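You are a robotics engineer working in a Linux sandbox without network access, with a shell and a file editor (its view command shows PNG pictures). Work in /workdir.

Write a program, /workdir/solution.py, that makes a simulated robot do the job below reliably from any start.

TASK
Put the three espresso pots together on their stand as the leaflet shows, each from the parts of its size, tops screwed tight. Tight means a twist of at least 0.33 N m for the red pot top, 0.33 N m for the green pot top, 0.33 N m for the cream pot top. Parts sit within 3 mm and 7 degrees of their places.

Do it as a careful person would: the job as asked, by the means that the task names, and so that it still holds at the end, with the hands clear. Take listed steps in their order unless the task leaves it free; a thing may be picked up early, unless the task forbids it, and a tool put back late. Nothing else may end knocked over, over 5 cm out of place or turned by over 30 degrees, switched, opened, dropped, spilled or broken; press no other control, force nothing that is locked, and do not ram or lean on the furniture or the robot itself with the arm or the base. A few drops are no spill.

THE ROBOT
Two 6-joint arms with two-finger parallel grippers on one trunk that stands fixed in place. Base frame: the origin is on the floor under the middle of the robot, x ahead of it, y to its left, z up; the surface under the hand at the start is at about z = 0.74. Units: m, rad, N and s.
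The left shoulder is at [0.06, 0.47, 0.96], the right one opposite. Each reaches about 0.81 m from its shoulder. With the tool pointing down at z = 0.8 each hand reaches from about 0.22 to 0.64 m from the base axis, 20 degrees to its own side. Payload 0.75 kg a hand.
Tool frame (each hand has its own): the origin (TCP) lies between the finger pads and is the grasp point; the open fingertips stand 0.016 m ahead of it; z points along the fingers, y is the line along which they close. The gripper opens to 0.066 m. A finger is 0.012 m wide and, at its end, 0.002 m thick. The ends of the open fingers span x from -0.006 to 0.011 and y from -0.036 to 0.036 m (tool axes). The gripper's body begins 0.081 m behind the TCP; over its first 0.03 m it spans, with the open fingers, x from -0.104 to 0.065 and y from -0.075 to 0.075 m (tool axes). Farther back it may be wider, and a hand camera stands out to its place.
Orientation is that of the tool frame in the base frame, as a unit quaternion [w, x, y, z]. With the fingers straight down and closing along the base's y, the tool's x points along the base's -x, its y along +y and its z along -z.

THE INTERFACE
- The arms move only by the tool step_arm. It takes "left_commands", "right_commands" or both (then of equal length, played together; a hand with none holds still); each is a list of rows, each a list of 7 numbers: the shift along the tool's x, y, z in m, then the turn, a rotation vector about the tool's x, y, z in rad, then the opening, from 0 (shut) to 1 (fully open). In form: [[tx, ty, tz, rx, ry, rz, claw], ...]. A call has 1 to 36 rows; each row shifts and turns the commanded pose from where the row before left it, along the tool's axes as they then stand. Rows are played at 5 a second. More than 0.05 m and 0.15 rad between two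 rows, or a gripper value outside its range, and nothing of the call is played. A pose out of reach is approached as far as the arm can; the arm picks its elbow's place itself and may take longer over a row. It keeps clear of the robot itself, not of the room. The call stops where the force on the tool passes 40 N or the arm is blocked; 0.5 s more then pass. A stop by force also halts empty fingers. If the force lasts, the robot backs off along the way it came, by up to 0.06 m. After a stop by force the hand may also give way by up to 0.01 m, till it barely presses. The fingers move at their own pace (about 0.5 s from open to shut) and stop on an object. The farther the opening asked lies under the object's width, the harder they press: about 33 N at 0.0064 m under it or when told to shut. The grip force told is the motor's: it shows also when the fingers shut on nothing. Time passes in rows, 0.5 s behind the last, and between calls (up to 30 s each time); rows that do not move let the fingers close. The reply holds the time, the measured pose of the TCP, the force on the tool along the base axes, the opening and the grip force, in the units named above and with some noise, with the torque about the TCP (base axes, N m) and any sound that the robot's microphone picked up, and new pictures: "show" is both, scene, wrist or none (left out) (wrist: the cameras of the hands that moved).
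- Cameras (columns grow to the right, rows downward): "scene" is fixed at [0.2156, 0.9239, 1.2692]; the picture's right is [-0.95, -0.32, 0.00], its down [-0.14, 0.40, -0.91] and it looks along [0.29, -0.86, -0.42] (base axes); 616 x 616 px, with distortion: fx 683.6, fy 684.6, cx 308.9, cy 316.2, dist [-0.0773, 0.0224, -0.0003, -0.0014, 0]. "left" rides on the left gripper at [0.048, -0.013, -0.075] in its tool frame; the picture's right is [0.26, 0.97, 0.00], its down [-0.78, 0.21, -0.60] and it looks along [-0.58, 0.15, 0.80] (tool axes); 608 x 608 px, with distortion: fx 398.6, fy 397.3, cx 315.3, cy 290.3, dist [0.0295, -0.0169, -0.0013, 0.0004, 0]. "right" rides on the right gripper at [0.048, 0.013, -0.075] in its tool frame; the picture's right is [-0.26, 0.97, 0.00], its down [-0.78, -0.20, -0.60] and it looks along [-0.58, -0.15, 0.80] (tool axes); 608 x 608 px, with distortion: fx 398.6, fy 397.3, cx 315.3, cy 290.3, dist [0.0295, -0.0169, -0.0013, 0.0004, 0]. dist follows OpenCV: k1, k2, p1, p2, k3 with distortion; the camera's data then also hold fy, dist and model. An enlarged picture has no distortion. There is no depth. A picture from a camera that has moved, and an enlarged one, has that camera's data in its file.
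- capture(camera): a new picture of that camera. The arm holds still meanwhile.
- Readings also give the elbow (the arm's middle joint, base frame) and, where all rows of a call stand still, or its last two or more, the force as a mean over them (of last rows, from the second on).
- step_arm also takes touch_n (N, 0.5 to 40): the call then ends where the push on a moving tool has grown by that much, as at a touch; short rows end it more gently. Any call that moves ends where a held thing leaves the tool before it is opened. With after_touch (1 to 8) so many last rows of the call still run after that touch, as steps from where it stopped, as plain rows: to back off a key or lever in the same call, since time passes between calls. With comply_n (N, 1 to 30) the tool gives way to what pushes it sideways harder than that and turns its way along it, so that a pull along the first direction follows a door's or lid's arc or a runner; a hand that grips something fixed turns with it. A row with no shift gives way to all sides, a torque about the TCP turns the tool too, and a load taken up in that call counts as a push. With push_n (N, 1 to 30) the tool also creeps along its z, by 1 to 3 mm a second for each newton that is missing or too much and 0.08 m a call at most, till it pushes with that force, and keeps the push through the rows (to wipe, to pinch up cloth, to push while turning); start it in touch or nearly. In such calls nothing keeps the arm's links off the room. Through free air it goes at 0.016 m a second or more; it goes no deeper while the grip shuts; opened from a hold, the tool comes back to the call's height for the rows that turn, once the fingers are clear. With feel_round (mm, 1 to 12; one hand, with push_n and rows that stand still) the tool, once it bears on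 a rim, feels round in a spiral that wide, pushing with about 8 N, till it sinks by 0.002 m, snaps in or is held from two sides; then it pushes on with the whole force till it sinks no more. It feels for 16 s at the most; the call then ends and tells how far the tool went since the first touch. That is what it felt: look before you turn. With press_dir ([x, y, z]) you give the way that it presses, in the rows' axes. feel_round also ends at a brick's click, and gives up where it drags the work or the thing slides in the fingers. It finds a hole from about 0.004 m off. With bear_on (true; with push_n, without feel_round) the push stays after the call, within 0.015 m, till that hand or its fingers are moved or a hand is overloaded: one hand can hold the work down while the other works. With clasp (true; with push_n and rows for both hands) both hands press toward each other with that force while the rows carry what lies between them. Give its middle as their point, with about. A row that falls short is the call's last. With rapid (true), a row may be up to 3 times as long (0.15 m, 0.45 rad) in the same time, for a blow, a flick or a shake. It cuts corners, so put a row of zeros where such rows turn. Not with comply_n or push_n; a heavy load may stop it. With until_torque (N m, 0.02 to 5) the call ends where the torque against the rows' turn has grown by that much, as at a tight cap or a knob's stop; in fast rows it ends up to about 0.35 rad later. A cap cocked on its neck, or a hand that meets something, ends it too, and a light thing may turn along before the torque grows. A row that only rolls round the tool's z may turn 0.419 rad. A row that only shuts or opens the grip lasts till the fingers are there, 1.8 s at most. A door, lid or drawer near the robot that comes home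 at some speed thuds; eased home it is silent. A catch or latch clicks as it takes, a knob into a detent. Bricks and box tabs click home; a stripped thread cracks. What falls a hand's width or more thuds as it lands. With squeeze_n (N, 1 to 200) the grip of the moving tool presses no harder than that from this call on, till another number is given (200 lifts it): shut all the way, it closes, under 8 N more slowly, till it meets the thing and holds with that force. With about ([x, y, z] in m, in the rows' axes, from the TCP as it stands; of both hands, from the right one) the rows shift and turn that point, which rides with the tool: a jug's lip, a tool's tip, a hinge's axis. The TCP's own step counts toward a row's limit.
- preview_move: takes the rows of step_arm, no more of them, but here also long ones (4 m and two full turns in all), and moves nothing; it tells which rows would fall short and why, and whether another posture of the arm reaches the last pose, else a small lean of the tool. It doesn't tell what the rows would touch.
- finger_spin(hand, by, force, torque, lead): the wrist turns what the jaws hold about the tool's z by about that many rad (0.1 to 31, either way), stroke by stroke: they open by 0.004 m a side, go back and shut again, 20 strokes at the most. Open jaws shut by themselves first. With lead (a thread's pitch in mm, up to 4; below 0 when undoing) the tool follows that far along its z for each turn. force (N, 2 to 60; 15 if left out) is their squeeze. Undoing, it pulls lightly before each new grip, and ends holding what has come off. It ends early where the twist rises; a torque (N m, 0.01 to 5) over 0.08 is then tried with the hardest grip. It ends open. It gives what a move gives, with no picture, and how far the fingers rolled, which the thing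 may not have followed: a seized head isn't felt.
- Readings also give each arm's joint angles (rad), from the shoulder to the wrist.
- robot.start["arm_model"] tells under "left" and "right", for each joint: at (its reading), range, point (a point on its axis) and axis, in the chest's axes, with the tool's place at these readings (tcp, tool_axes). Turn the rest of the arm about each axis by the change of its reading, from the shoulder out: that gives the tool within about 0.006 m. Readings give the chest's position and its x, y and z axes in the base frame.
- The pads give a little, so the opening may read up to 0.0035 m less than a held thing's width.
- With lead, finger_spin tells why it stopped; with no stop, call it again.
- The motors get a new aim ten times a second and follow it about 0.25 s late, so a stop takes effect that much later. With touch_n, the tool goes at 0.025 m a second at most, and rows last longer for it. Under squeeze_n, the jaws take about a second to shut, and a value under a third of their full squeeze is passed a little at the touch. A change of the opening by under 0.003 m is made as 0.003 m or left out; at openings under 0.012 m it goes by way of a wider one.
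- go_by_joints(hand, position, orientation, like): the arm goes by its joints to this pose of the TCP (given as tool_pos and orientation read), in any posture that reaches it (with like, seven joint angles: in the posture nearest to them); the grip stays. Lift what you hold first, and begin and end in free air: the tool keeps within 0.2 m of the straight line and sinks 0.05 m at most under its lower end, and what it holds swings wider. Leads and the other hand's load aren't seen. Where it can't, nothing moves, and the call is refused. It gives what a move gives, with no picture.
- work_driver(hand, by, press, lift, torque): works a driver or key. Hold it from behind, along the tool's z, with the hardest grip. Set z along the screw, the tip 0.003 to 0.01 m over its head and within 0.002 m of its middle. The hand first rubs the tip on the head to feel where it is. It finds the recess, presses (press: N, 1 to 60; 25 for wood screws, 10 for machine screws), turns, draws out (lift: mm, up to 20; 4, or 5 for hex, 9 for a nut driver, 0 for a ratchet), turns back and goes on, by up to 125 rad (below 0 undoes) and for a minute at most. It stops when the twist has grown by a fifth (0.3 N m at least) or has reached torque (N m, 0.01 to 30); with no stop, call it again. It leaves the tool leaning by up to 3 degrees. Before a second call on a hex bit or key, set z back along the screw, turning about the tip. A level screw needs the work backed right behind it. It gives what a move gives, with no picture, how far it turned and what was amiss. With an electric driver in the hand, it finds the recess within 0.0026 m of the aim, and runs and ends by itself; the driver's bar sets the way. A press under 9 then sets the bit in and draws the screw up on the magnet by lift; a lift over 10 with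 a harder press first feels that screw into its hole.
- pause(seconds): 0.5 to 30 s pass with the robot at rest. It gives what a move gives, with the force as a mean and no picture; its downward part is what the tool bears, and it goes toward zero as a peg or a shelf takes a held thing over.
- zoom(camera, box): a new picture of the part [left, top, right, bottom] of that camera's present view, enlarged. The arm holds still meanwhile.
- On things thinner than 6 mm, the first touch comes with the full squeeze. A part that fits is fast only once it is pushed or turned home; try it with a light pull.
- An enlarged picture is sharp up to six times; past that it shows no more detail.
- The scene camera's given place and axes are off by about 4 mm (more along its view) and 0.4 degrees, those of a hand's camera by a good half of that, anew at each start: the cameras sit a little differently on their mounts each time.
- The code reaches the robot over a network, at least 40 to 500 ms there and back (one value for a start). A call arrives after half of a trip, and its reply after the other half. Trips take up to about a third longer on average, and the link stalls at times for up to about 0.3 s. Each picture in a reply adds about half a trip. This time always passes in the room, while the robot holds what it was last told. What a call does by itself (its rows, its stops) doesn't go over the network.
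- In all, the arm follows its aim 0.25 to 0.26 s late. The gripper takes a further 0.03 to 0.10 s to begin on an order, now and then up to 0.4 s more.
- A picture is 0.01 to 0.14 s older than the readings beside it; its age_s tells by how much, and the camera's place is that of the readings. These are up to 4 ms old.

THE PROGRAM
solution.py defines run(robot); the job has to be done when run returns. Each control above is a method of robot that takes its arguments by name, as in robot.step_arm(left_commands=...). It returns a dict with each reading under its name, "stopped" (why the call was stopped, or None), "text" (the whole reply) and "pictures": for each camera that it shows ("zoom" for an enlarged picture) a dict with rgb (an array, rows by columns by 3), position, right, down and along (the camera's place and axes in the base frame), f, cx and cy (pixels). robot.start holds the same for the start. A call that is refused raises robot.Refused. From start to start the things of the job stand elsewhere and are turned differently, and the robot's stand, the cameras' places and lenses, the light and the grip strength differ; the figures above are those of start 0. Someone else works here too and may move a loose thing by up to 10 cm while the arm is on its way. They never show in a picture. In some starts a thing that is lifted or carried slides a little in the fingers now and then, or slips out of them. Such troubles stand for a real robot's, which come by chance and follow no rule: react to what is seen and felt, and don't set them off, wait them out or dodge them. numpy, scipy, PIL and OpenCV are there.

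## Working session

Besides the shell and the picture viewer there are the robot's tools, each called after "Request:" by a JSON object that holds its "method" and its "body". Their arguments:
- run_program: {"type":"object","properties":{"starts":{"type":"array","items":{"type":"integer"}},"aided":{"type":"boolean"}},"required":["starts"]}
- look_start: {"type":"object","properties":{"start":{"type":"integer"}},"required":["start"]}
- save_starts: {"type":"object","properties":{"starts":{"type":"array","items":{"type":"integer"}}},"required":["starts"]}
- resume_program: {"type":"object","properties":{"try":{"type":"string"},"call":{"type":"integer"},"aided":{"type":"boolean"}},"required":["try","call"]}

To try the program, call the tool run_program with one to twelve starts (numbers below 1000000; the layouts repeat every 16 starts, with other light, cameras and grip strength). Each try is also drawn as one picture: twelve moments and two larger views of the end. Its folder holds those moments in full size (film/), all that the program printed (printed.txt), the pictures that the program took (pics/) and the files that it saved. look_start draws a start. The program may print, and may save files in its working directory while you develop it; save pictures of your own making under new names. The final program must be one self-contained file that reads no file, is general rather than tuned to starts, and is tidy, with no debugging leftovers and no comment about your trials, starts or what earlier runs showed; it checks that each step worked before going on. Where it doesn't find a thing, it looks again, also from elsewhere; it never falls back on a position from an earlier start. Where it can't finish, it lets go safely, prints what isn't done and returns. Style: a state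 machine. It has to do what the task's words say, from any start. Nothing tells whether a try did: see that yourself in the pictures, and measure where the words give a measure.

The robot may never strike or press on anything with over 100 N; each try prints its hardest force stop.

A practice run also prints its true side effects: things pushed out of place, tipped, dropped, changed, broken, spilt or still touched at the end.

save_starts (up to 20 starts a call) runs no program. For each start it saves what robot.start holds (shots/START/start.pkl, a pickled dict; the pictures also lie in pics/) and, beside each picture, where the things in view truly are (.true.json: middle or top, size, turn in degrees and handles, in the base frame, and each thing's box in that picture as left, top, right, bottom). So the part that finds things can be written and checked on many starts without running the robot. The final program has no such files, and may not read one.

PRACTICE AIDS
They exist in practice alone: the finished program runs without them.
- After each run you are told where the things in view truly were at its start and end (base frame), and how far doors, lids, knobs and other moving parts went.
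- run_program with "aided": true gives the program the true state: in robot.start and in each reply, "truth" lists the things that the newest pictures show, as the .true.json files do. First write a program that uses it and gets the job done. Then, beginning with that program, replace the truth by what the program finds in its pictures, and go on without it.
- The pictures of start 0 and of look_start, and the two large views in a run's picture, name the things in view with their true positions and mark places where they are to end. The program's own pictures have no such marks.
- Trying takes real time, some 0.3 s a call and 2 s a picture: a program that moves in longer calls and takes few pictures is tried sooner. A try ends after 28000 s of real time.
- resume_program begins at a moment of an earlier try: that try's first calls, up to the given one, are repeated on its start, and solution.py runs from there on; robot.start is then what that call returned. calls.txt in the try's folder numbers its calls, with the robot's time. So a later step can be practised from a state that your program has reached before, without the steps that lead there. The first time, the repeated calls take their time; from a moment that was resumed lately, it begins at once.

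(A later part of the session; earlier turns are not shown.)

```bash
cd /workdir; ls; wc -l src/*; cat build.sh; cat dev.py
```

```text
__pycache__
an.py
bias.py
both.sh
build.sh
cal2.py
cal3.pkl
cal3.py
dev.py
devlib.py
dry.py
dv.py
e1.py
e2.py
e_top.py
ed.py
exp.py
expl.py
fing.py
fitstand.py
fo.py
fs2.py
hy.py
kin.py
lag.pkl
lag0.py
lag1.py
lag2.py
leans.py
lib.py
m0.py
mock.py
mont.py
pics
quant.py
runs
shapefit.py
shots
shp.py
side.py
solution.py
src
src_c7
st.py
st2.py
stand0.pkl
stand1.pkl
start0
stiff.py
sv.py
t_cov.py
t_cup.py
t_dbg.py
t_find.py
t_g.py
t_han.py
t_leaf.py
t_ly.py
t_mint.py
t_plan.py
t_rank.py
t_ring.py
t_show.py
t_stand.py
t_top.py
t_ver.py
t_ver2.py
t_wall.py
t_why.py
tp.pkl
tp.py
tp2.py
tq.py
truth.py
v
vis.py
zs.py
   88 src/10_base.py
  248 src/20_arm.py
  177 src/30_vision.py
  136 src/40_shapes.py
  229 src/42_parts.py
  261 src/45_search.py
  107 src/50_hand.py
  176 src/60_plan.py
  417 src/70_job.py
 1839 total
#!/bin/bash
# build.sh [extra files]: solution.py = src/* + extras
cd /workdir; cat src/*.py "$@" > solution.py; cat src/*.py > lib.py; python3 -m py_compile solution.py


import json as _json, pickle as _pickle, time as _time, traceback as _tb
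np.set_printoptions(precision=4, suppress=True, linewidth=200)
SZ={'small':0,'medium':1,'large':2,'red':0,'green':1,'cream':2}
class Rec:
    """dev wrapper: logs calls and saves pictures under the call number"""
    def __init__(s, robot, n=0):
        s.robot=robot; s.n=n; s.start=robot.start; s.Refused=robot.Refused; s.log=open('log.jsonl','w'); s.truth={}
        s.note(robot.start)
    def note(s,r):
        for t in r.get('truth',[]) or []:
            w=t['name'].split()
            s.truth[(w[-1],SZ.get(w[0]))]=dict(t,n=s.n)
    def __getattr__(s,name):
        def call(**kw):
            s.n+=1
            r=getattr(s.robot,name)(**kw); s.note(r)
            d={k:v for k,v in r.items() if k not in('pictures','text','chest axes','chest position')}
            d.update(n=s.n,call=name,kw={k:(len(v) if 'commands' in k else v) for k,v in kw.items()})
            extra=[l for l in r.get('text','').split('\n') if l and not l.startswith(('left','right','chest','time'))]
            if name not in('capture','zoom') and extra: d['text']=extra
            s.log.write(_json.dumps(d,default=str)+'\n'); s.log.flush()
            return r
        return call
def dump(name,obj): _pickle.dump(obj,open(name+'.pkl','wb'))
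def savepic(robot,pic,name,**extra):
    d=dict(pic,**extra); d['rgb']=cv2.imencode('.png',pic['rgb'][...,::-1],[cv2.IMWRITE_PNG_COMPRESSION,1])[1].tobytes()
    dump('p%04d_%s'%(robot.n,name),d)
def mm(v): return np.round(np.asarray(v)*1e3,1).tolist()
def say(*a):
    with open('dev.txt','a') as f: print(*a,file=f)
_send=Arm.send
def _logged(self,aims,**o):
    q0=self.q.copy()
    try: return _send(self,aims,**o)
    finally:
        with open('lag.jsonl','a') as f: f.write(_json.dumps([self.robot.n,self.side,len(aims),q0.tolist(),self.q.tolist(),self.aim.tolist(),0,self.rising.tolist(),self.opening])+'\n')
Arm.send=_logged
_view_of=Hand.view_of
def _saved(self,p):
    v=_view_of(self,p); v.n=self.robot.n
    if p is not self.lens: savepic(self.robot,p,self.side,side=self.side,q=self.q,opening=self.opening,pose=v.pose,tool=self.pose())
    return v
Hand.view_of=_saved
class _P(_pickle.Pickler):
    def persistent_id(s,o):
        if isinstance(o,Rec): return 'robot'
        if isinstance(o,type) and globals().get(o.__name__) is o: return 'cls:'+o.__name__ if o.__module__==Job.__module__ or o in(Transfer,Strokes) else None
        if isinstance(o,np.ndarray) and o.shape==(608,608,3): return 'blank'
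def checkpoint(robot,state,name=''):
    _P(open('ck%04d%s.pkl'%(robot.n,name),'wb')).dump((robot.n,robot.truth,state))
def restore(robot,path):
    class U(_pickle.Unpickler):
        def persistent_load(s,i): return robot if i=='robot' else np.zeros((608,608,3),np.uint8) if i=='blank' else globals()[i[4:]]
    robot.n,robot.truth,state=U(open('/workdir/runs/'+path,'rb')).load(); return state
def scenezoom(robot,at,r,name='scene'):
    p=robot.scene; v=View(p,camera_pose(p)); half=int(np.clip(r*v.scale(np.array(at)),51,300)); c,w=np.clip(v.project(np.array(at)),half,v.size-half).astype(int).tolist()
    Z_=robot.zoom(camera='scene',box=[c-half,w-half,c+half,w+half])['pictures']['zoom']
    cv2.imwrite('z%04d_%s.png'%(robot.n,name),Z_['rgb'][...,::-1])
_inch=Arm.inch
def _inch2(self,step,point,scale):
    a=apply(self.pose(),point); q=self.aim.copy(); _inch(self,step,point,scale)
    with open('inch.txt','a') as f: print(self.robot.n,'want',mm(step[:3]),'got',mm(apply(self.pose(),point)-a),'dq',mm(self.aim-q),self.reply[self.side+'_force'],file=f)
Arm.inch=_inch2
_settle=Arm.settle
def _settle2(self,pose,point=(0,0,0),**k):
    n=self.robot.n; ok=_settle(self,pose,point,**k)
    if k.get('tries')==10: say('      settled',n,self.robot.n,ok,mm(-self.miss(pose,point)[:3]))
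    elif not ok and k.get('tries')!=2: say('      unsettled',n,self.robot.n,mm(self.miss(pose,point)))
    return ok
Arm.settle=_settle2
_sink=Arm.sink
def _sink2(self,pose,point,**k):
    n=self.robot.n; left=_sink(self,pose,point,**k); say('      sink',n,self.robot.n,mm(-self.miss(pose,point)[:3]),'q',np.round(self.q,2)); return left
Arm.sink=_sink2
def _fitlog(name):
    f0=globals()[name]
    def f(part,view,*a):
        before=part.pose.copy(); fit=f0(part,view,*a); nm=getattr(part,'name','ring')
        if nm=='ring' and not isinstance(part.shape,Ring): return fit
        say('     ',name,getattr(view,'n',0),nm,'n%d sup %.2f'%(fit.count,fit.support),mm(between(before,fit.pose)[:3]),'tilt %.1f'%(tilt_of(fit.pose)/DEG))
        with open('fits.pkl','ab') as o: _pickle.dump((getattr(view,'n',0),name,nm,before,fit.pose,fit.support,[(x.local) for x in fit.outlines]),o)
        return fit
    globals()[name]=f
for _n in('examined','held_fit','seat_fit','placed_fit'): _fitlog(_n)
def _true_offset(robot,job,part):
    T=robot.truth; k=(type(part).__name__.lower(),part.size)
    if k not in T: return ''
    t=T[k]; seat=job.room.seat_of(part)
    if part.RESTS_ON:
        u=T.get((part.RESTS_ON.__name__.lower(),part.size))
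        if u is None: return ''
        ref=np.array(u['centre'])+[0,0,seat.shape.height/2+part.level]
    else:
        u=T['stand',None]; ref=apply(shift(*u['centre'][:2],TABLE)@turn(Z,u['yaw']*DEG),Stand.SEATS[part.size])
    return 'TRUE %s tilt %s yaw %s (%d)'%(mm(np.array(t['centre'])-[0,0,part.shape.height/2]-ref),t.get('tilt'),t.get('yaw'),t['n']-robot.n)
RESUME=None; STOP_AT=None; HOOK=None; FZ=[]
_follow=Arm.follow
def _follow2(self,*a,**k):
    _follow(self,*a,**k)
    if k.get('push'): Job.fz=round(self.reply[self.side+'_force'][2])
Arm.follow=_follow2; Job.fz=0
def run(robot):
    robot=Rec(robot); robot.scene=robot.start['pictures'].get('scene')
    job=restore(robot,RESUME) if RESUME else Job(robot)
    if HOOK and HOOK(job): return
    last=None
    while job.state:
        state,t0=job.state,_time.process_time()
        if state!='stroke' or last!='stroke': checkpoint(robot,job,'_'+state)
        if STOP_AT and STOP_AT(job): break
        if state in('approach','enter'):
            w=job.way; say(robot.n,'==',state,job.part.name,*(('%s cost %.2f final %s pitch %.2f'%(w.hand.side,w.cost,w.final,np.arccos(-w.grasp[2,2])),'at',mm(job.part.pose[:3,3])) if state=='approach' else ()))
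        elif state not in('choose','stroke'): say(robot.n,' ',state)
        try: job.step()
        except Exception: _tb.print_exc(); say(_tb.format_exc()); break
        last=state; dt=_time.process_time()-t0
        if dt>8: say('      cpu %.0f s'%dt)
        if job.state in('recover','locate'): say('      !!',job.state,job.hand.reply.get('stopped'),'open',mm(job.hand.opening))
        if state=='take' and job.hand.load: say('      open',mm(job.hand.opening),'of',mm(job.part.width))
        if state=='enter': say('      way',job.way.hand.side,np.round([job.way.cost,job.way.lean,job.way.half],2),'span',mm(job.span),'of',mm(job.part.span),'q',np.round(job.hand.q,2))
        if state=='stroke': FZ.append(job.fz)
        if state=='stroke' and job.state!='stroke': say('      fz',FZ); FZ.clear()
        if state=='stroke' and job.state!='stroke': say('      twists',job.part.twists,'turned %.1f'%job.part.turned)
        if state in('verify','leave') and job.part.pose is not None: say('      offset',mm((job.part.pose-job.room.place_of(job.part))[:3,3]),job.state,job.part.placed,job.part.tight,_true_offset(robot,job,job.part))
        if state=='survey': say('      missing',[p.name for p in job.room.parts.values() if p.pose is None],'bare',len(job.room.bare))
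    checkpoint(robot,job,'_end')
```

```bash
cd /workdir; cat src/10_base.py src/20_arm.py
```

```text
import itertools
from collections import namedtuple

import cv2
import numpy as np
from scipy import fft, special
from scipy.spatial.transform import Rotation

MM = 0.001
DEG = np.pi / 180
X, Y, Z = 0, 1, 2
TABLE = 0.74
BOARD = TABLE + 8 * MM


class Trouble(Exception):
    """A step did not have the outcome that it should have."""


# ---------------------------------------------------------------- geometry

def turn(axis, angle):
    """Pose (4 x 4) turned about a coordinate axis; an array of angles gives an array of poses."""
    angle = np.asarray(angle, float)
    pose = np.zeros(angle.shape + (4, 4)) + np.eye(4)
    i, j = (axis + 1) % 3, (axis + 2) % 3
    pose[..., i, i] = pose[..., j, j] = np.cos(angle)
    pose[..., j, i] = np.sin(angle)
    pose[..., i, j] = -np.sin(angle)
    return pose


def shift(x=0.0, y=0.0, z=0.0):
    pose = np.eye(4)
    pose[:3, 3] = x, y, z
    return pose


def nudged(pose, step):
    """The pose shifted by step[:3] and turned about its own origin by step[3:], in the outer axes."""
    result = pose.copy()
    result[:3, 3] += step[:3]
    result[:3, :3] = cv2.Rodrigues(np.array(step[3:6], float))[0] @ pose[:3, :3]
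    return result


def between(first, second):
    """The step that nudges the first pose into the second."""
    twist = Rotation.from_matrix(second[:3, :3] @ first[:3, :3].T).as_rotvec()
    return np.r_[second[:3, 3] - first[:3, 3], twist]


def inverse(pose):
    return np.linalg.inv(pose)


def apply(pose, points):
    return np.asarray(points) @ np.swapaxes(pose[..., :3, :3], -1, -2) + (
        pose[..., None, :3, 3] if pose.ndim > 2 else pose[:3, 3])


def length(vectors):
    return np.linalg.norm(vectors, axis=-1)


def unit(vectors):
    return vectors / (length(vectors)[..., None] + 1e-12)


def wrapped(angle, period=2 * np.pi):
    return (angle + period / 2) % period - period / 2


def tilt_of(pose):
    return np.arccos(np.clip(pose[2, 2], -1, 1))


def lying(pose):
    return tilt_of(pose) > 45 * DEG


def yaw_of(pose):
    return np.arctan2(pose[1, 0] - pose[0, 1], pose[0, 0] + pose[1, 1])


def tool_down(heading, lean=0.0):
    """Tool pose with the fingers down, leant toward the heading and closing across it."""
    return turn(Z, heading) @ turn(Y, np.pi - lean)


# ---------------------------------------------------------------- the arms

UPPER_ARM, FOREARM, HAND, ELBOW_BEND = 0.3059, 0.3001, 0.1998, 0.196
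FULL_OPENING = 66 * MM
REAL_JOINTS = [0, 1, 3, 4, 5, 6]
JOINT_RANGE = np.array([[-3.0, -1.7, 0.5, -2.95, 0.17, -3.0], [3.0, 1.205, 3.0, 2.95, 2.14, 3.0]])
LAG = np.array([[-2, 0, -7, -1, -5, -2], [2, 6, 1, 1, -1, 2]]) * 1e-3
SHOULDER_LAG_PER_LEVER = np.array([-0.09, -0.025])
STIFFNESS = np.array([170, 275, 280, 75, 75, 14.0])
STEP_DOUBT = np.array([1.2, 1.5, 2.5, 2, 2.5, 3]) * 1e-3
REVERSAL_DOUBT = np.array([1.6, 9, 4, 2.2, 3.2, 3.5]) * 1e-3


class Arm:
    """Kinematics of one arm, and moves that allow for the sag and friction of its soft joints.

    Joint vectors are as the motors read them. Poses are true ones: they include the joint
    offsets, the flex and the base's misplacement that the calibration has found.
    """

    def __init__(self, robot, side):
        self.robot, self.side = robot, side
        self.mirror = -1 if side == "left" else 1
        self.signs = np.array([self.mirror, 1, 1, self.mirror, 1, self.mirror])
        start = robot.start
        self.shoulder = np.add(start["arm_model"][side]["point"][1], start["chest position"])
        self.offsets, self.flex, self.base = np.zeros(6), np.zeros(6), np.eye(4)
        self.trim = np.zeros(6)
        self.rising = np.ones(6, bool)
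        self.claw = 1.0
        self.read(start)
        self.aim = self.q.copy()
        tool = self.frames(self.q)[5]
        self.mount = inverse(tool) @ camera_pose(start["pictures"][side])

    def frames(self, q):
        """The frame of each joint; the last is the tool's."""
        q = np.asarray(q)
        waist = shift(*self.shoulder) @ turn(Z, q[..., 0])
        upper = waist @ turn(Y, q[..., 1] + ELBOW_BEND)
        fore = upper @ shift(z=UPPER_ARM) @ turn(Y, q[..., 2] - ELBOW_BEND)
        roll = fore @ shift(z=FOREARM) @ turn(Z, q[..., 3])
        wrist = roll @ turn(Y, q[..., 4])
        return waist, upper, fore, roll, wrist, wrist @ shift(z=HAND) @ turn(Z, q[..., 5])

    def jacobian(self, q, point=(0, 0, 0)):
        """Motion of a point of the tool, and the tool's turn, per radian of each joint."""
        frames = self.frames(q)
        tip = (frames[5] @ shift(*point))[..., :3, 3]
        axes = np.stack([f[..., :3, k] for f, k in zip(frames, (Z, Y, Y, Z, Y, Z))], -2)
        levers = tip[..., None, :] - np.stack([f[..., :3, 3] for f in frames], -2)
        return np.swapaxes(np.concatenate([np.cross(axes, levers), axes], -1), -1, -2)

    def levers(self, q):
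        return -self.jacobian(q)[..., 2, :]

    def pose(self, q=None):
        q = self.q if q is None else q
        return self.base @ self.frames(q + self.offsets + self.flex * self.levers(q))[5]

    def solve(self, pose):
        """Joint angles of an ideal arm for a tool pose; NaN where it is out of reach."""
        wrist = pose[..., :3, 3] - HAND * pose[..., :3, 2] - self.shoulder
        waist = np.arctan2(wrist[..., 1], wrist[..., 0])
        out, up = np.hypot(wrist[..., 0], wrist[..., 1]), wrist[..., 2]
        cosine = (out ** 2 + up ** 2 - UPPER_ARM ** 2 - FOREARM ** 2) / (2 * UPPER_ARM * FOREARM)
        bend = np.arccos(np.where(np.abs(cosine) < 1, cosine, np.nan))
        upper = np.arctan2(out, up) - np.arctan2(FOREARM * np.sin(bend), UPPER_ARM + FOREARM * np.cos(bend))
        m = turn(Y, -upper - bend) @ turn(Z, -waist) @ pose
        return np.stack([waist, upper - ELBOW_BEND, bend + ELBOW_BEND,
                         np.arctan2(m[..., 1, 2], m[..., 0, 2]), np.arccos(np.clip(m[..., 2, 2], -1, 1)),
                         np.arctan2(m[..., 2, 1], -m[..., 2, 0])], -1)

    def joints(self, pose):
        """The readings at which the tool truly has this pose."""
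        q = self.solve(inverse(self.base) @ pose) - self.offsets
        return q - self.flex * self.levers(q)

    def margin(self, q):
        """How far joint vectors stay within the usable range; negative if they do not."""
        return np.nan_to_num(np.minimum(q - JOINT_RANGE[0], JOINT_RANGE[1] - q).min(-1), nan=-1.0)

    def read(self, reply):
        """Takes in the readings of a reply; the finely given TCP refines the coarse joint angles."""
        q = np.array(reply[self.side + "_joint angles"])[REAL_JOINTS] * self.signs
        slope = self.jacobian(q)[:3]
        miss = reply[self.side + "_tool_pos"] - self.frames(q)[5][:3, 3]
        self.q = q + slope.T @ np.linalg.solve(slope @ slope.T + 0.03 * np.eye(3), miss)
        self.opening = reply[self.side + "_opening"]
        self.reply = reply
        return reply

    def lag(self, q, rising):
        """How far the command has to lead the joints while each of them rises or falls."""
        lag = np.where(rising, LAG[1], LAG[0])
        lag[1] += SHOULDER_LAG_PER_LEVER[int(rising[1])] * self.levers(q)[1]
        return lag

    def at_ease(self):
        """The command that keeps the arm where it is without a push."""
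        return self.q + (self.lag(self.q, np.ones(6, bool)) + self.lag(self.q, np.zeros(6, bool))) / 2

    def rows(self, aims, claw):
        """Rows for step_arm that take the commanded pose through these joint vectors."""
        rows = []
        poses = self.frames(np.vstack([self.aim, aims]))[5]
        for last, pose in zip(poses, poses[1:]):
            step = between(last, pose)
            count = int(max(length(step[:3]) / 0.049, length(step[3:]) / 0.148)) + 1
            for k in range(count):
                axes = nudged(last, step * k / count)[:3, :3]
                rows.append([*(step[:3] @ axes / count), *(step[3:] @ axes / count), claw])
        self.aim = np.array(aims[-1])
        return np.array(rows).tolist()

    def send(self, aims, **options):
        rows = self.rows(aims, self.claw)
        for first in range(0, len(rows), 36):
            command = {self.side + "_commands": rows[first:first + 36]}
            reply = self.read(self.robot.step_arm(**command, **options))
            if reply["stopped"]:
                self.aim, self.trim, self.rising[1] = self.q.copy(), np.zeros(6), True
                raise Trouble(f"the {self.side} arm was stopped: {reply['stopped']}")
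        return reply

    def synchronise(self):
        """Makes the commanded pose known again by sending the arm to where it already is."""
        self.aim = self.at_ease()
        pose = self.frames(self.aim)[5]
        x, y, z, w = Rotation.from_matrix(pose[:3, :3]).as_quat()
        self.read(self.robot.go_by_joints(hand=self.side, position=pose[:3, 3].tolist(), orientation=[w, x, y, z],
                                          like=self.reply[self.side + "_joint angles"]))

    def paced(self, path, speed):
        """One joint vector a row along the path, with a gentle start and end."""
        poses = self.frames(path)[5]
        turned = length(np.diff(poses[:, :3, :3], axis=0).reshape(-1, 9)) / np.sqrt(2)
        cost = np.max([length(np.diff(poses[:, :3, 3], axis=0)) / 0.04, turned / 0.125,
                       np.abs(np.diff(path, axis=0)).max(1) / 0.2], axis=0) / speed
        cost = np.r_[0, np.cumsum(cost + 1e-9)]
        count = int(np.ceil(cost[-1] + 1.4))
        steps = np.minimum(np.minimum(np.arange(count), np.arange(count)[::-1]) + 1.0, 2.5)
        moments = np.cumsum(steps) / steps.sum() * cost[-1]
        return np.stack([np.interp(moments, cost, column) for column in path.T], 1)

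    def order(self, q, point=(0, 0, 0), push=0):
        """The command that holds the arm at q while a point of the tool pushes down with so many newtons."""
        return q + self.lag(q, self.rising) + self.trim - push * self.jacobian(q, point)[Z] / STIFFNESS

    def follow(self, path, speed=1.0, rest=0, point=(0, 0, 0), push=0):
        """Moves along a path of joint vectors. After a rest in free air, the lag that is left trims the next move."""
        if self.margin(path[1:]).min() < -0.04:
            raise Trouble(f"a pose is out of the {self.side} arm's reach")
        points = self.paced(path, speed)
        aims = []
        for step, q in zip(np.diff(np.vstack([path[0], points]), axis=0), points):
            self.rising = np.where(np.abs(step) > 3e-4, step > 0, self.rising)
            self.trim = self.trim * np.exp(-np.abs(step).max() / 0.2)
            aims.append(self.order(q, point, push))
        self.send(aims + aims[-1:] * rest)
        if rest and not push:
            self.learn_trim()

    def press(self, q, point, pushes, opening):
        """Stays at q, sets the fingers, and pushes down with each force in turn."""
        self.open_to(opening)
        self.send([self.order(q, point, push) for push in pushes])

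    def learn_trim(self):
        self.trim = np.clip(self.aim - self.q - self.lag(self.q, self.rising), -0.025, 0.025)

    def straight(self, *poses):
        """Joint path along straight lines from the present pose through the poses."""
        corners = [self.pose(), *poses]
        return self.joints(np.array([corners[0]] + [
            nudged(a, between(a, b) * share) for a, b in zip(corners, corners[1:]) for share in np.linspace(0.1, 1, 10)]))

    def glide(self, *poses, **options):
        self.follow(self.straight(*poses), **options)

    def withdraw(self, step, speed=0.4):
        """Shifts the tool by a step, or as much of it as the arm can."""
        path = self.straight(shift(*step) @ self.pose())
        able = np.cumprod(self.margin(path[1:]) > -0.04).sum()
        if able:
            self.follow(path[:able + 1], speed)

    def miss(self, pose, point):
        """The step that takes a point of the tool to where this pose has it."""
        return between(self.pose() @ shift(*point), pose @ shift(*point))

    def inch(self, step, point, scale):
        """A small step of a point of the tool, by the joints that are the least likely to stick or jump."""
        slope, wanted = self.jacobian(self.q, point) / scale[:, None], step / scale
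        best, least = np.zeros(6), np.inf
        for chosen in map(np.array, itertools.product((False, True), repeat=6)):
            if chosen.any():
                change = np.zeros(6)
                change[chosen] = np.linalg.lstsq(slope[:, chosen], wanted, rcond=None)[0]
                doubt = np.where((change > 0) == self.rising, STEP_DOUBT, REVERSAL_DOUBT) + 0.1 * np.abs(change)
                cost = np.sum((wanted - slope @ change) ** 2) + 0.5 * np.sum((doubt * length(slope.T))[chosen] ** 2)
                if cost < least:
                    best, least = change, cost
        rising = np.where(best != 0, best > 0, self.rising)
        aim = self.aim + best + self.lag(self.q, rising) - self.lag(self.q, self.rising)
        self.rising = rising
        self.send([aim])

    def settle(self, pose, point=(0, 0, 0), across=0.4 * MM, along=0.7 * MM, tries=8):
        """Inches through free air until a point of the tool is where this pose has it."""
        scale = np.array([across, across, along, 0.025, 0.025, 0.05])
        for left in range(tries, -1, -1):
            miss = self.miss(pose, point)
            close = max(length(miss[:2]) / across, *np.abs(miss / scale)[2:]) < 1
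            if close or not left:
                self.learn_trim()
                return close
            self.inch(miss, point, scale)

    def sink(self, pose, point, stride=3 * MM):
        """Lowers a point of the tool straight toward its place until it is there or held up, and ends its push."""
        scale = np.array([0.4 * MM, 0.4 * MM, 1 * MM, 0.03, 0.03, 0.06])
        owed = 0.0
        while True:
            miss = self.miss(pose, point)
            if miss[Z] > -0.5 * MM or owed > (6.5 if miss[Z] < -2 * MM else 2.5) * MM:
                break
            step = min(stride, 1 * MM - miss[Z])
            self.inch(np.r_[miss[:2], -step, miss[3:]], point, scale)
            owed = max(0.0, 0.9 * owed + step - (self.miss(pose, point)[Z] - miss[Z]))
        if owed > 1.5 * MM:
            self.send([self.at_ease()])

    def open_to(self, opening):
        """Sets the opening that the fingers take with the next move."""
        self.claw = float(np.clip(opening / FULL_OPENING, 0, 1))

    def grip(self, opening, rest=0, **options):
        self.open_to(opening)
        return self.send([self.aim] * (1 + rest), **options)


def camera_pose(picture):
    pose = shift(*picture["position"])
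    pose[:3, :3] = Rotation.from_matrix(np.array([picture[k] for k in ("right", "down", "along")]).T).as_matrix()
    return pose
```

```bash
cd /workdir; cat src/30_vision.py src/40_shapes.py
```

```text
# ---------------------------------------------------------------- pictures and edge fitting

class View:
    """A picture with its camera's pose, and the part of it that the fingers cover."""

    def __init__(self, picture, pose):
        self.rgb, self.pose = picture["rgb"], pose
        self.focal = np.array([picture["f"], picture.get("fy", picture["f"])])
        self.centre = np.array([picture["cx"], picture["cy"]])
        self.distortion = np.array(picture.get("dist", np.zeros(5)), float)
        self.size = np.array(self.rgb.shape[1::-1])
        self.image, self.blurs = cv2.GaussianBlur(self.rgb.astype(np.float32), (0, 0), 0.8), {}
        self.covered = np.zeros(self.rgb.shape[:2], np.uint8)

    @property
    def eye(self):
        return self.pose[:3, 3]

    def project(self, points):
        local = (np.asarray(points) - self.eye) @ self.pose[:3, :3]
        depth = np.maximum(local[..., 2], 5 * MM)
        x, y = local[..., 0] / depth, local[..., 1] / depth
        k1, k2, p1, p2, k3 = self.distortion
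        r2 = np.minimum(x * x + y * y, 2.0)
        gain = 1 + r2 * (k1 + r2 * (k2 + r2 * k3))
        return np.stack([x * gain + 2 * p1 * x * y + p2 * (r2 + 2 * x * x),
                         y * gain + p1 * (r2 + 2 * y * y) + 2 * p2 * x * y], -1) * self.focal + self.centre

    def scale(self, point):
        """Pixels per metre at a point."""
        return self.focal[0] / max((point - self.eye) @ self.pose[:3, 2], 0.02)

    def blurred(self, width):
        level = max(0, round(np.log2(width)))
        if level not in self.blurs:
            self.blurs[level] = cv2.GaussianBlur(self.rgb, (0, 0), 0.6 * 2 ** level)
        return self.blurs[level]

    def cover(self, hulls):
        for hull in hulls:
            corners = np.clip(self.project(hull), -20000, 20000).astype(np.int32)
            cv2.fillConvexPoly(self.covered, cv2.convexHull(corners), 1)

    def shows(self, pixels):
        inside = np.all((pixels > 3) & (pixels < self.size - 4), axis=-1)
        index = np.clip(pixels, 0, self.size - 1).astype(int)
        return inside & (self.covered[index[..., 1], index[..., 0]] == 0)

    def sample(self, pixels, image=None):
        grid = np.asarray(pixels, np.float32)
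        grid = grid if grid.ndim == 3 else grid[None]
        values = cv2.remap(self.image if image is None else image, grid[..., 0], grid[..., 1], cv2.INTER_LINEAR,
                           borderMode=cv2.BORDER_REPLICATE).astype(np.float32)
        return values if np.ndim(pixels) == 3 else values[0]

    def find_edges(self, pixels, normals, signed, reach):
        """Offset along each normal to the likeliest edge within reach, and its strength."""
        steps = np.arange(-reach - 1.5, reach + 1.51, 0.5)
        line = pixels[:, None] + normals[:, None] * steps[:, None]
        side = normals[:, None, ::-1] * [1.5, -1.5]
        profile = sum(self.sample(line + k * side) for k in (-1, 0, 1)) / 3
        change = profile[:, 2:] - profile[:, :-2]
        slope = np.where(signed[:, None], change.mean(2), length(change) / np.sqrt(3))
        middle, steps = slope[:, 1:-1], steps[2:-2]
        peak = (middle >= slope[:, :-2]) & (middle > slope[:, 2:]) & (middle > 1.0)
        merit = np.where(peak, np.abs(middle) ** 0.7 * np.exp(-0.5 * (1.3 * steps / reach) ** 2), 0)
        row, best = np.arange(len(pixels)), merit.argmax(1)
        a, b, c = (slope[row, best + k] for k in range(3))
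        return steps[best] + 0.25 * (a - c) / np.minimum(a - 2 * b + c, -1e-6), np.where(merit.max(1) > 0, b, 0)


def hidden(points, eye, hiders):
    found = np.zeros(len(points), bool)
    for hider in hiders:
        back = inverse(hider.pose)
        found |= hider.shape.hides(apply(back, points), apply(back, eye), 1 * MM)
    return found


class Outline:
    """The edges of a shape that one view should show, as points with normals in the picture.

    A shape lists an edge point as nine numbers: its place, its tangent, and the direction
    of the brighter side (zero if that may be either).
    """

    def __init__(self, shape, pose, view, hiders=()):
        edges = shape.edges(apply(inverse(pose), view.eye))
        points = apply(pose, edges[:, :3])
        keep = view.shows(view.project(points))
        keep[keep] = ~hidden(points[keep], view.eye, hiders)
        self.view, self.local = view, edges[keep, :3]
        self.pixels = view.project(points[keep])
        along, bright = (view.project(apply(pose, self.local + 1e-4 * edges[keep, k:k + 3])) - self.pixels
                         for k in (3, 6))
        self.normals = unit(along)[:, ::-1] * [1, -1]
        self.normals[(bright * self.normals).sum(1) < 0] *= -1
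        self.signed = edges[keep, 6:].any(1)
        self.offsets, self.strengths = np.zeros((2, len(self.local)))

    def search(self, reach):
        if len(self.local):
            self.offsets, self.strengths = self.view.find_edges(self.pixels, self.normals, self.signed, reach)
        return self

    def misses(self, pose):
        """Distances in pixels from the edges found to the shape at this pose."""
        return ((self.view.project(apply(pose, self.local)) - self.pixels) * self.normals).sum(1) - self.offsets


def slid(shape, pose, views, reach, hiders=(), axes=np.eye(3)):
    """The pose slid along the first two axes to where the views show the shape's edges best, and that merit."""
    step = max(0.5 * MM, reach / 16, 1 / max(view.scale(pose[:3, 3]) for view in views))
    grid = np.array(list(itertools.product(np.arange(-reach, reach + step / 2, step), repeat=2)))
    merit, count = np.zeros(len(grid)), 10
    for view in views:
        outline = Outline(shape, pose, view, hiders)
        if len(outline.local):
            points, width = apply(pose, outline.local), max(1.0, step * view.scale(pose[:3, 3]))
            slope = np.stack([view.project(points + MM * axes[:, k]) - outline.pixels for k in (X, Y)], 1) / MM
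            pixels, across = outline.pixels[:, None] + grid @ slope, outline.normals[:, None] * width
            change = view.sample(pixels + across, view.blurred(width)) - view.sample(pixels - across, view.blurred(width))
            strength = np.where(outline.signed[:, None], change.mean(2), 0.8 * length(change) / np.sqrt(3))
            merit += np.tanh(strength / 25).sum(0)
            count += len(points)
    best = np.argmax(merit * (1 - 0.1 * (length(grid) / reach) ** 2))
    return shift(*(axes[:, :2] @ grid[best])) @ pose, merit[best] / count


class Fit:
    """Pose of a shape that best matches the edges in some views, held near a prior by its spread.

    The spread gives standard deviations of a step (shift, turn) in the given axes.
    """

    def __init__(self, shape, prior, spread, views, reaches, hiders=(), start=None, axes=np.eye(3)):
        self.pose = prior if start is None else start
        stiffness = np.kron(np.eye(2), axes.T) / np.array(spread)[:, None]
        for reach in reaches:
            pixels = [max(1.5, reach * view.scale(self.pose[:3, 3])) for view in views]
            self.outlines = [Outline(shape, self.pose, v, hiders).search(p) for v, p in zip(views, pixels)]
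            counts = [len(outline.local) for outline in self.outlines]
            soft = np.repeat(np.maximum(np.array(pixels) / 5, 0.5), counts)
            strengths = np.concatenate([outline.strengths for outline in self.outlines])
            trust = np.clip(strengths / 8, 0, 1) * 0.1 / soft ** 2
            slope = np.stack([self.misses(nudged(self.pose, step)) for step in np.eye(6) * 1e-6], 1)
            slope = (slope - self.misses(self.pose)[:, None]) / 1e-6
            for width in (4, 2, 1, 1):
                misses = self.misses(self.pose)
                weights = trust / (1 + (misses / soft / width) ** 2) ** 1.5
                self.information = slope.T @ (slope * weights[:, None])
                pull = slope.T @ (weights * misses) + stiffness.T @ stiffness @ between(prior, self.pose)
                self.pose = nudged(self.pose, -np.linalg.solve(self.information + stiffness.T @ stiffness, pull))
        self.count = len(strengths)
        hits = np.clip(strengths / 5, 0, 1) * np.exp(-0.5 * (self.misses(self.pose) / (1.6 * soft)) ** 2)
        self.support = hits.sum() / (self.count + 10)

    def misses(self, pose):
        return np.concatenate([outline.misses(pose) for outline in self.outlines])


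def line_edge(start, end, bright=(0, 0, 0), count=20):
    start, end = np.array(start, float), np.array(end, float)
    shares = (np.arange(count)[:, None] + 0.5) / count
    return np.hstack([start + shares * (end - start), np.tile([*unit(end - start), *bright], (count, 1))])


def ring_edge(radius, height, outward=0, upward=0, sides=0, count=60):
    """A level circle or polygon; the brighter side lies so far outward and upward of it."""
    angle = (np.arange(count) + 0.5) * 2 * np.pi / count
    facing = angle - wrapped(angle - np.pi / sides, 2 * np.pi / sides) if sides else angle
    radius = radius * np.cos(np.pi / sides) / np.cos(angle - facing) if sides else radius
    cos, sin, one = np.cos(facing), np.sin(facing), np.ones(count)
    return np.stack([radius * np.cos(angle), radius * np.sin(angle), height * one, -sin, cos, 0 * one,
                     outward * cos, outward * sin, upward * one], 1)


# ---------------------------------------------------------------- shapes

class Fingers:
    """Both fingers at an opening, in the tool frame. Lengths of one finger are in mm from its inner face."""

    TIP = np.array([3.0, 0, 16]) * MM
    BLADE = [(-1.8, 0, 16), (7.8, 0, 16), (7.8, 2.2, 16), (-1.8, 2.2, 16),
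             (-19, 4.7, -32), (-19, 23, -32), (22, 4.7, -32), (18, 23, -32)]
    KNUCKLE = [(x, y, z) for y in (6.5, 27) for x, z in ((-19, -32), (16, -32), (24, -42), (28, -54), (20, -70), (-27, -58))]

    def __init__(self, opening):
        self.opening = opening

    def both(self, points):
        points = np.array(points) * MM + [0, self.opening / 2, 0]
        return points, points * [1, -1, 1]

    def hulls(self, margin=0.7 * MM):
        return [hull + margin * np.sign(hull - hull.mean(0)) for hull in self.both(self.BLADE) + self.both(self.KNUCKLE)]

    def points(self):
        blade = np.linspace(self.BLADE[:4], np.array(self.BLADE)[[4, 6, 7, 5]], 5).reshape(-1, 3)
        return np.vstack(self.both(np.vstack([blade, self.KNUCKLE])))

    def edges(self, eye):
        corners = self.both([(4.7, 0, 16), (-0.7, 0, 16), (-2.6, 0.2, 13.7), (-18.3, 4.56, -30),
                             (8.42, 2.95, 14), (13.25, 13.42, -10)])
        return np.vstack([edge for side, c in zip((1, -1), corners) for edge in (
            line_edge(c[0], c[1], (0, -side, 1), 10), line_edge(c[2], c[3], (-1, -side, 0), 30),
            line_edge(c[4], c[5], (0, side, 1), 30))])


class Body:
    """A shape at a pose."""

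    def __init__(self, shape, pose):
        self.shape, self.pose = shape, pose


class Ring:
    """A ring seat of the stand; the origin lies on the deck in its middle."""

    TOP, WALL, BEVEL = 6 * MM, 4.5 * MM, 0.75 * MM

    def __init__(self, size):
        self.radius, self.height = (37.6 + 4 * size) * MM, 0.0

    def edges(self, eye):
        found = []
        for radius, facing in ((self.radius, 1), (self.radius - self.WALL, -1)):
            for height, upward in ((self.TOP - self.BEVEL, 1), (self.BEVEL, -1)):
                ring = ring_edge(radius, height, upward=upward)
                found.append(ring[facing * (unit(ring[:, :2]) * unit(eye - ring[:, :3])[:, :2]).sum(1) > 0.15])
        return np.vstack(found)


class Stand:
    """The board with its three ring seats; the origin lies under its middle."""

    HALF, DECK = np.array([125, 108.5]) * MM, 12 * MM
    RINGS = [Ring(size) for size in range(3)]
    SEATS = np.array([(-72.0, -55.25, 12), (68.27, -53.25, 12), (0.17, 55.13, 12)]) * MM
    SPOTS = np.array([(-88, 70, 12), (88, 70, 12), (-3, -78, 12)]) * MM

    def edges(self, eye):
        found = [ring.edges(eye - seat) + np.r_[seat, np.zeros(6)] for ring, seat in zip(self.RINGS, self.SEATS)]
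        corners = np.array([(1, 1), (-1, 1), (-1, -1), (1, -1)]) * (self.HALF - 0.6 * MM)
        for a, b in zip(corners, np.roll(corners, -1, 0)):
            outward = unit(a + b)
            if outward @ (eye[:2] - a) < 0:
                found.append(line_edge([*a, self.DECK], [*b, self.DECK], [*outward, 0], 40))
        return np.vstack(found)


class Leaflet:
    """The leaning card; the origin lies under the middle of its lower edge."""

    FACE = shift(z=4 * MM) @ turn(Y, 30 * DEG)
    HALF_WIDTH, HEIGHT = 211 * MM, 300 * MM
    CORNERS = apply(FACE, np.array([(0, 1, 1), (0, 1, 0), (0, -1, 0), (0, -1, 1)]) * [0, HALF_WIDTH, HEIGHT])

    def edges(self, eye):
        return np.vstack([line_edge(a, b, count=40) for a, b in zip(self.CORNERS, self.CORNERS[1:])])


class Lathe:
    """A part that is round or ten-sided about its z axis, with the origin under its middle.

    All is given in mm. slices: (height, inner radius, outer radius) from bottom to top;
    faceted: the heights between which it is ten-sided; rims: (radius, height, outward, upward)
    as for ring_edge; flanks: (radius, height, radius, height, outward) of walls seen in outline;
    ribs: (radius, height, radius, height) of the edges between the ten sides.
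    """

    def __init__(self, slices, rims, flanks=(), faceted=(0, 0), ribs=()):
        self.slices, self.faceted = np.array(slices) * MM, np.array(faceted) * MM
        self.rims, self.flanks = rims, flanks
        self.height, self.radius = self.slices[-1, 0], self.slices[:, 2].max()
        self.levels = np.unique(np.r_[self.slices[:, 0], np.arange(0, self.height, 4 * MM)])
        corners = turn(Z, np.arange(10) * np.pi / 5)[:, :3, :3] * MM
        self.rings = np.vstack(
            [ring_edge(r * MM, z * MM, outward, upward, 10 * self.is_faceted(z * MM)) for r, z, outward, upward in rims]
            + [line_edge(corner @ [r0, 0, z0], corner @ [r1, 0, z1], count=5) for r0, z0, r1, z1 in ribs for corner in corners])

    def is_faceted(self, height):
        return (height > self.faceted[0]) & (height < self.faceted[1])

    def walls(self, heights):
        return (np.interp(heights, self.slices[:, 0], self.slices[:, k]) for k in (1, 2))

    def hides(self, points, eye, margin):
        """Which points have this part between them and the eye."""
        rise = (eye[2] - points[:, 2:]) + 1e-9
        share = (self.levels - points[:, 2:]) / rise
        x, y = (points[:, k:k + 1] + share * (eye[k] - points[:, k:k + 1]) for k in (X, Y))
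        facet = np.cos(wrapped(np.arctan2(y, x) - np.pi / 10, np.pi / 5)) / np.cos(np.pi / 10)
        radius = np.hypot(x, y) * np.where(self.is_faceted(self.levels), facet, 1)
        inner, outer = self.walls(self.levels)
        passed = (share < 1) & (share * np.abs(rise) > 0.3 * MM)
        outside, within = passed & (radius > outer + margin), passed & (radius < inner - margin)
        starts_outside = np.hypot(points[:, 0], points[:, 1]) > np.mean([*self.walls(points[:, 2])], 0) + margin
        starts_outside &= points[:, 2] < self.height - 4 * MM
        return (passed & ~outside & ~within).any(1) | ((outside.any(1) | starts_outside) & within.any(1))

    def edges(self, eye):
        found = [self.rings]
        bearing, distance = np.arctan2(eye[1], eye[0]), np.hypot(eye[0], eye[1])
        for r0, z0, r1, z1, outward in self.flanks:
            cosine = (r0 * MM + (eye[2] - z0 * MM) * (r1 - r0) / (z1 - z0)) / (distance + 1e-9)
            for angle in bearing + np.arccos(cosine) * np.array([1, -1]) if abs(cosine) < 1 else ():
                out = np.array([np.cos(angle), np.sin(angle), 0])
                found.append(line_edge((r0 * out + [0, 0, z0]) * MM, (r1 * out + [0, 0, z1]) * MM, outward * out, 10))
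        found = np.vstack(found)
        return found[~self.hides(found[:, :3], eye, 0)]
```

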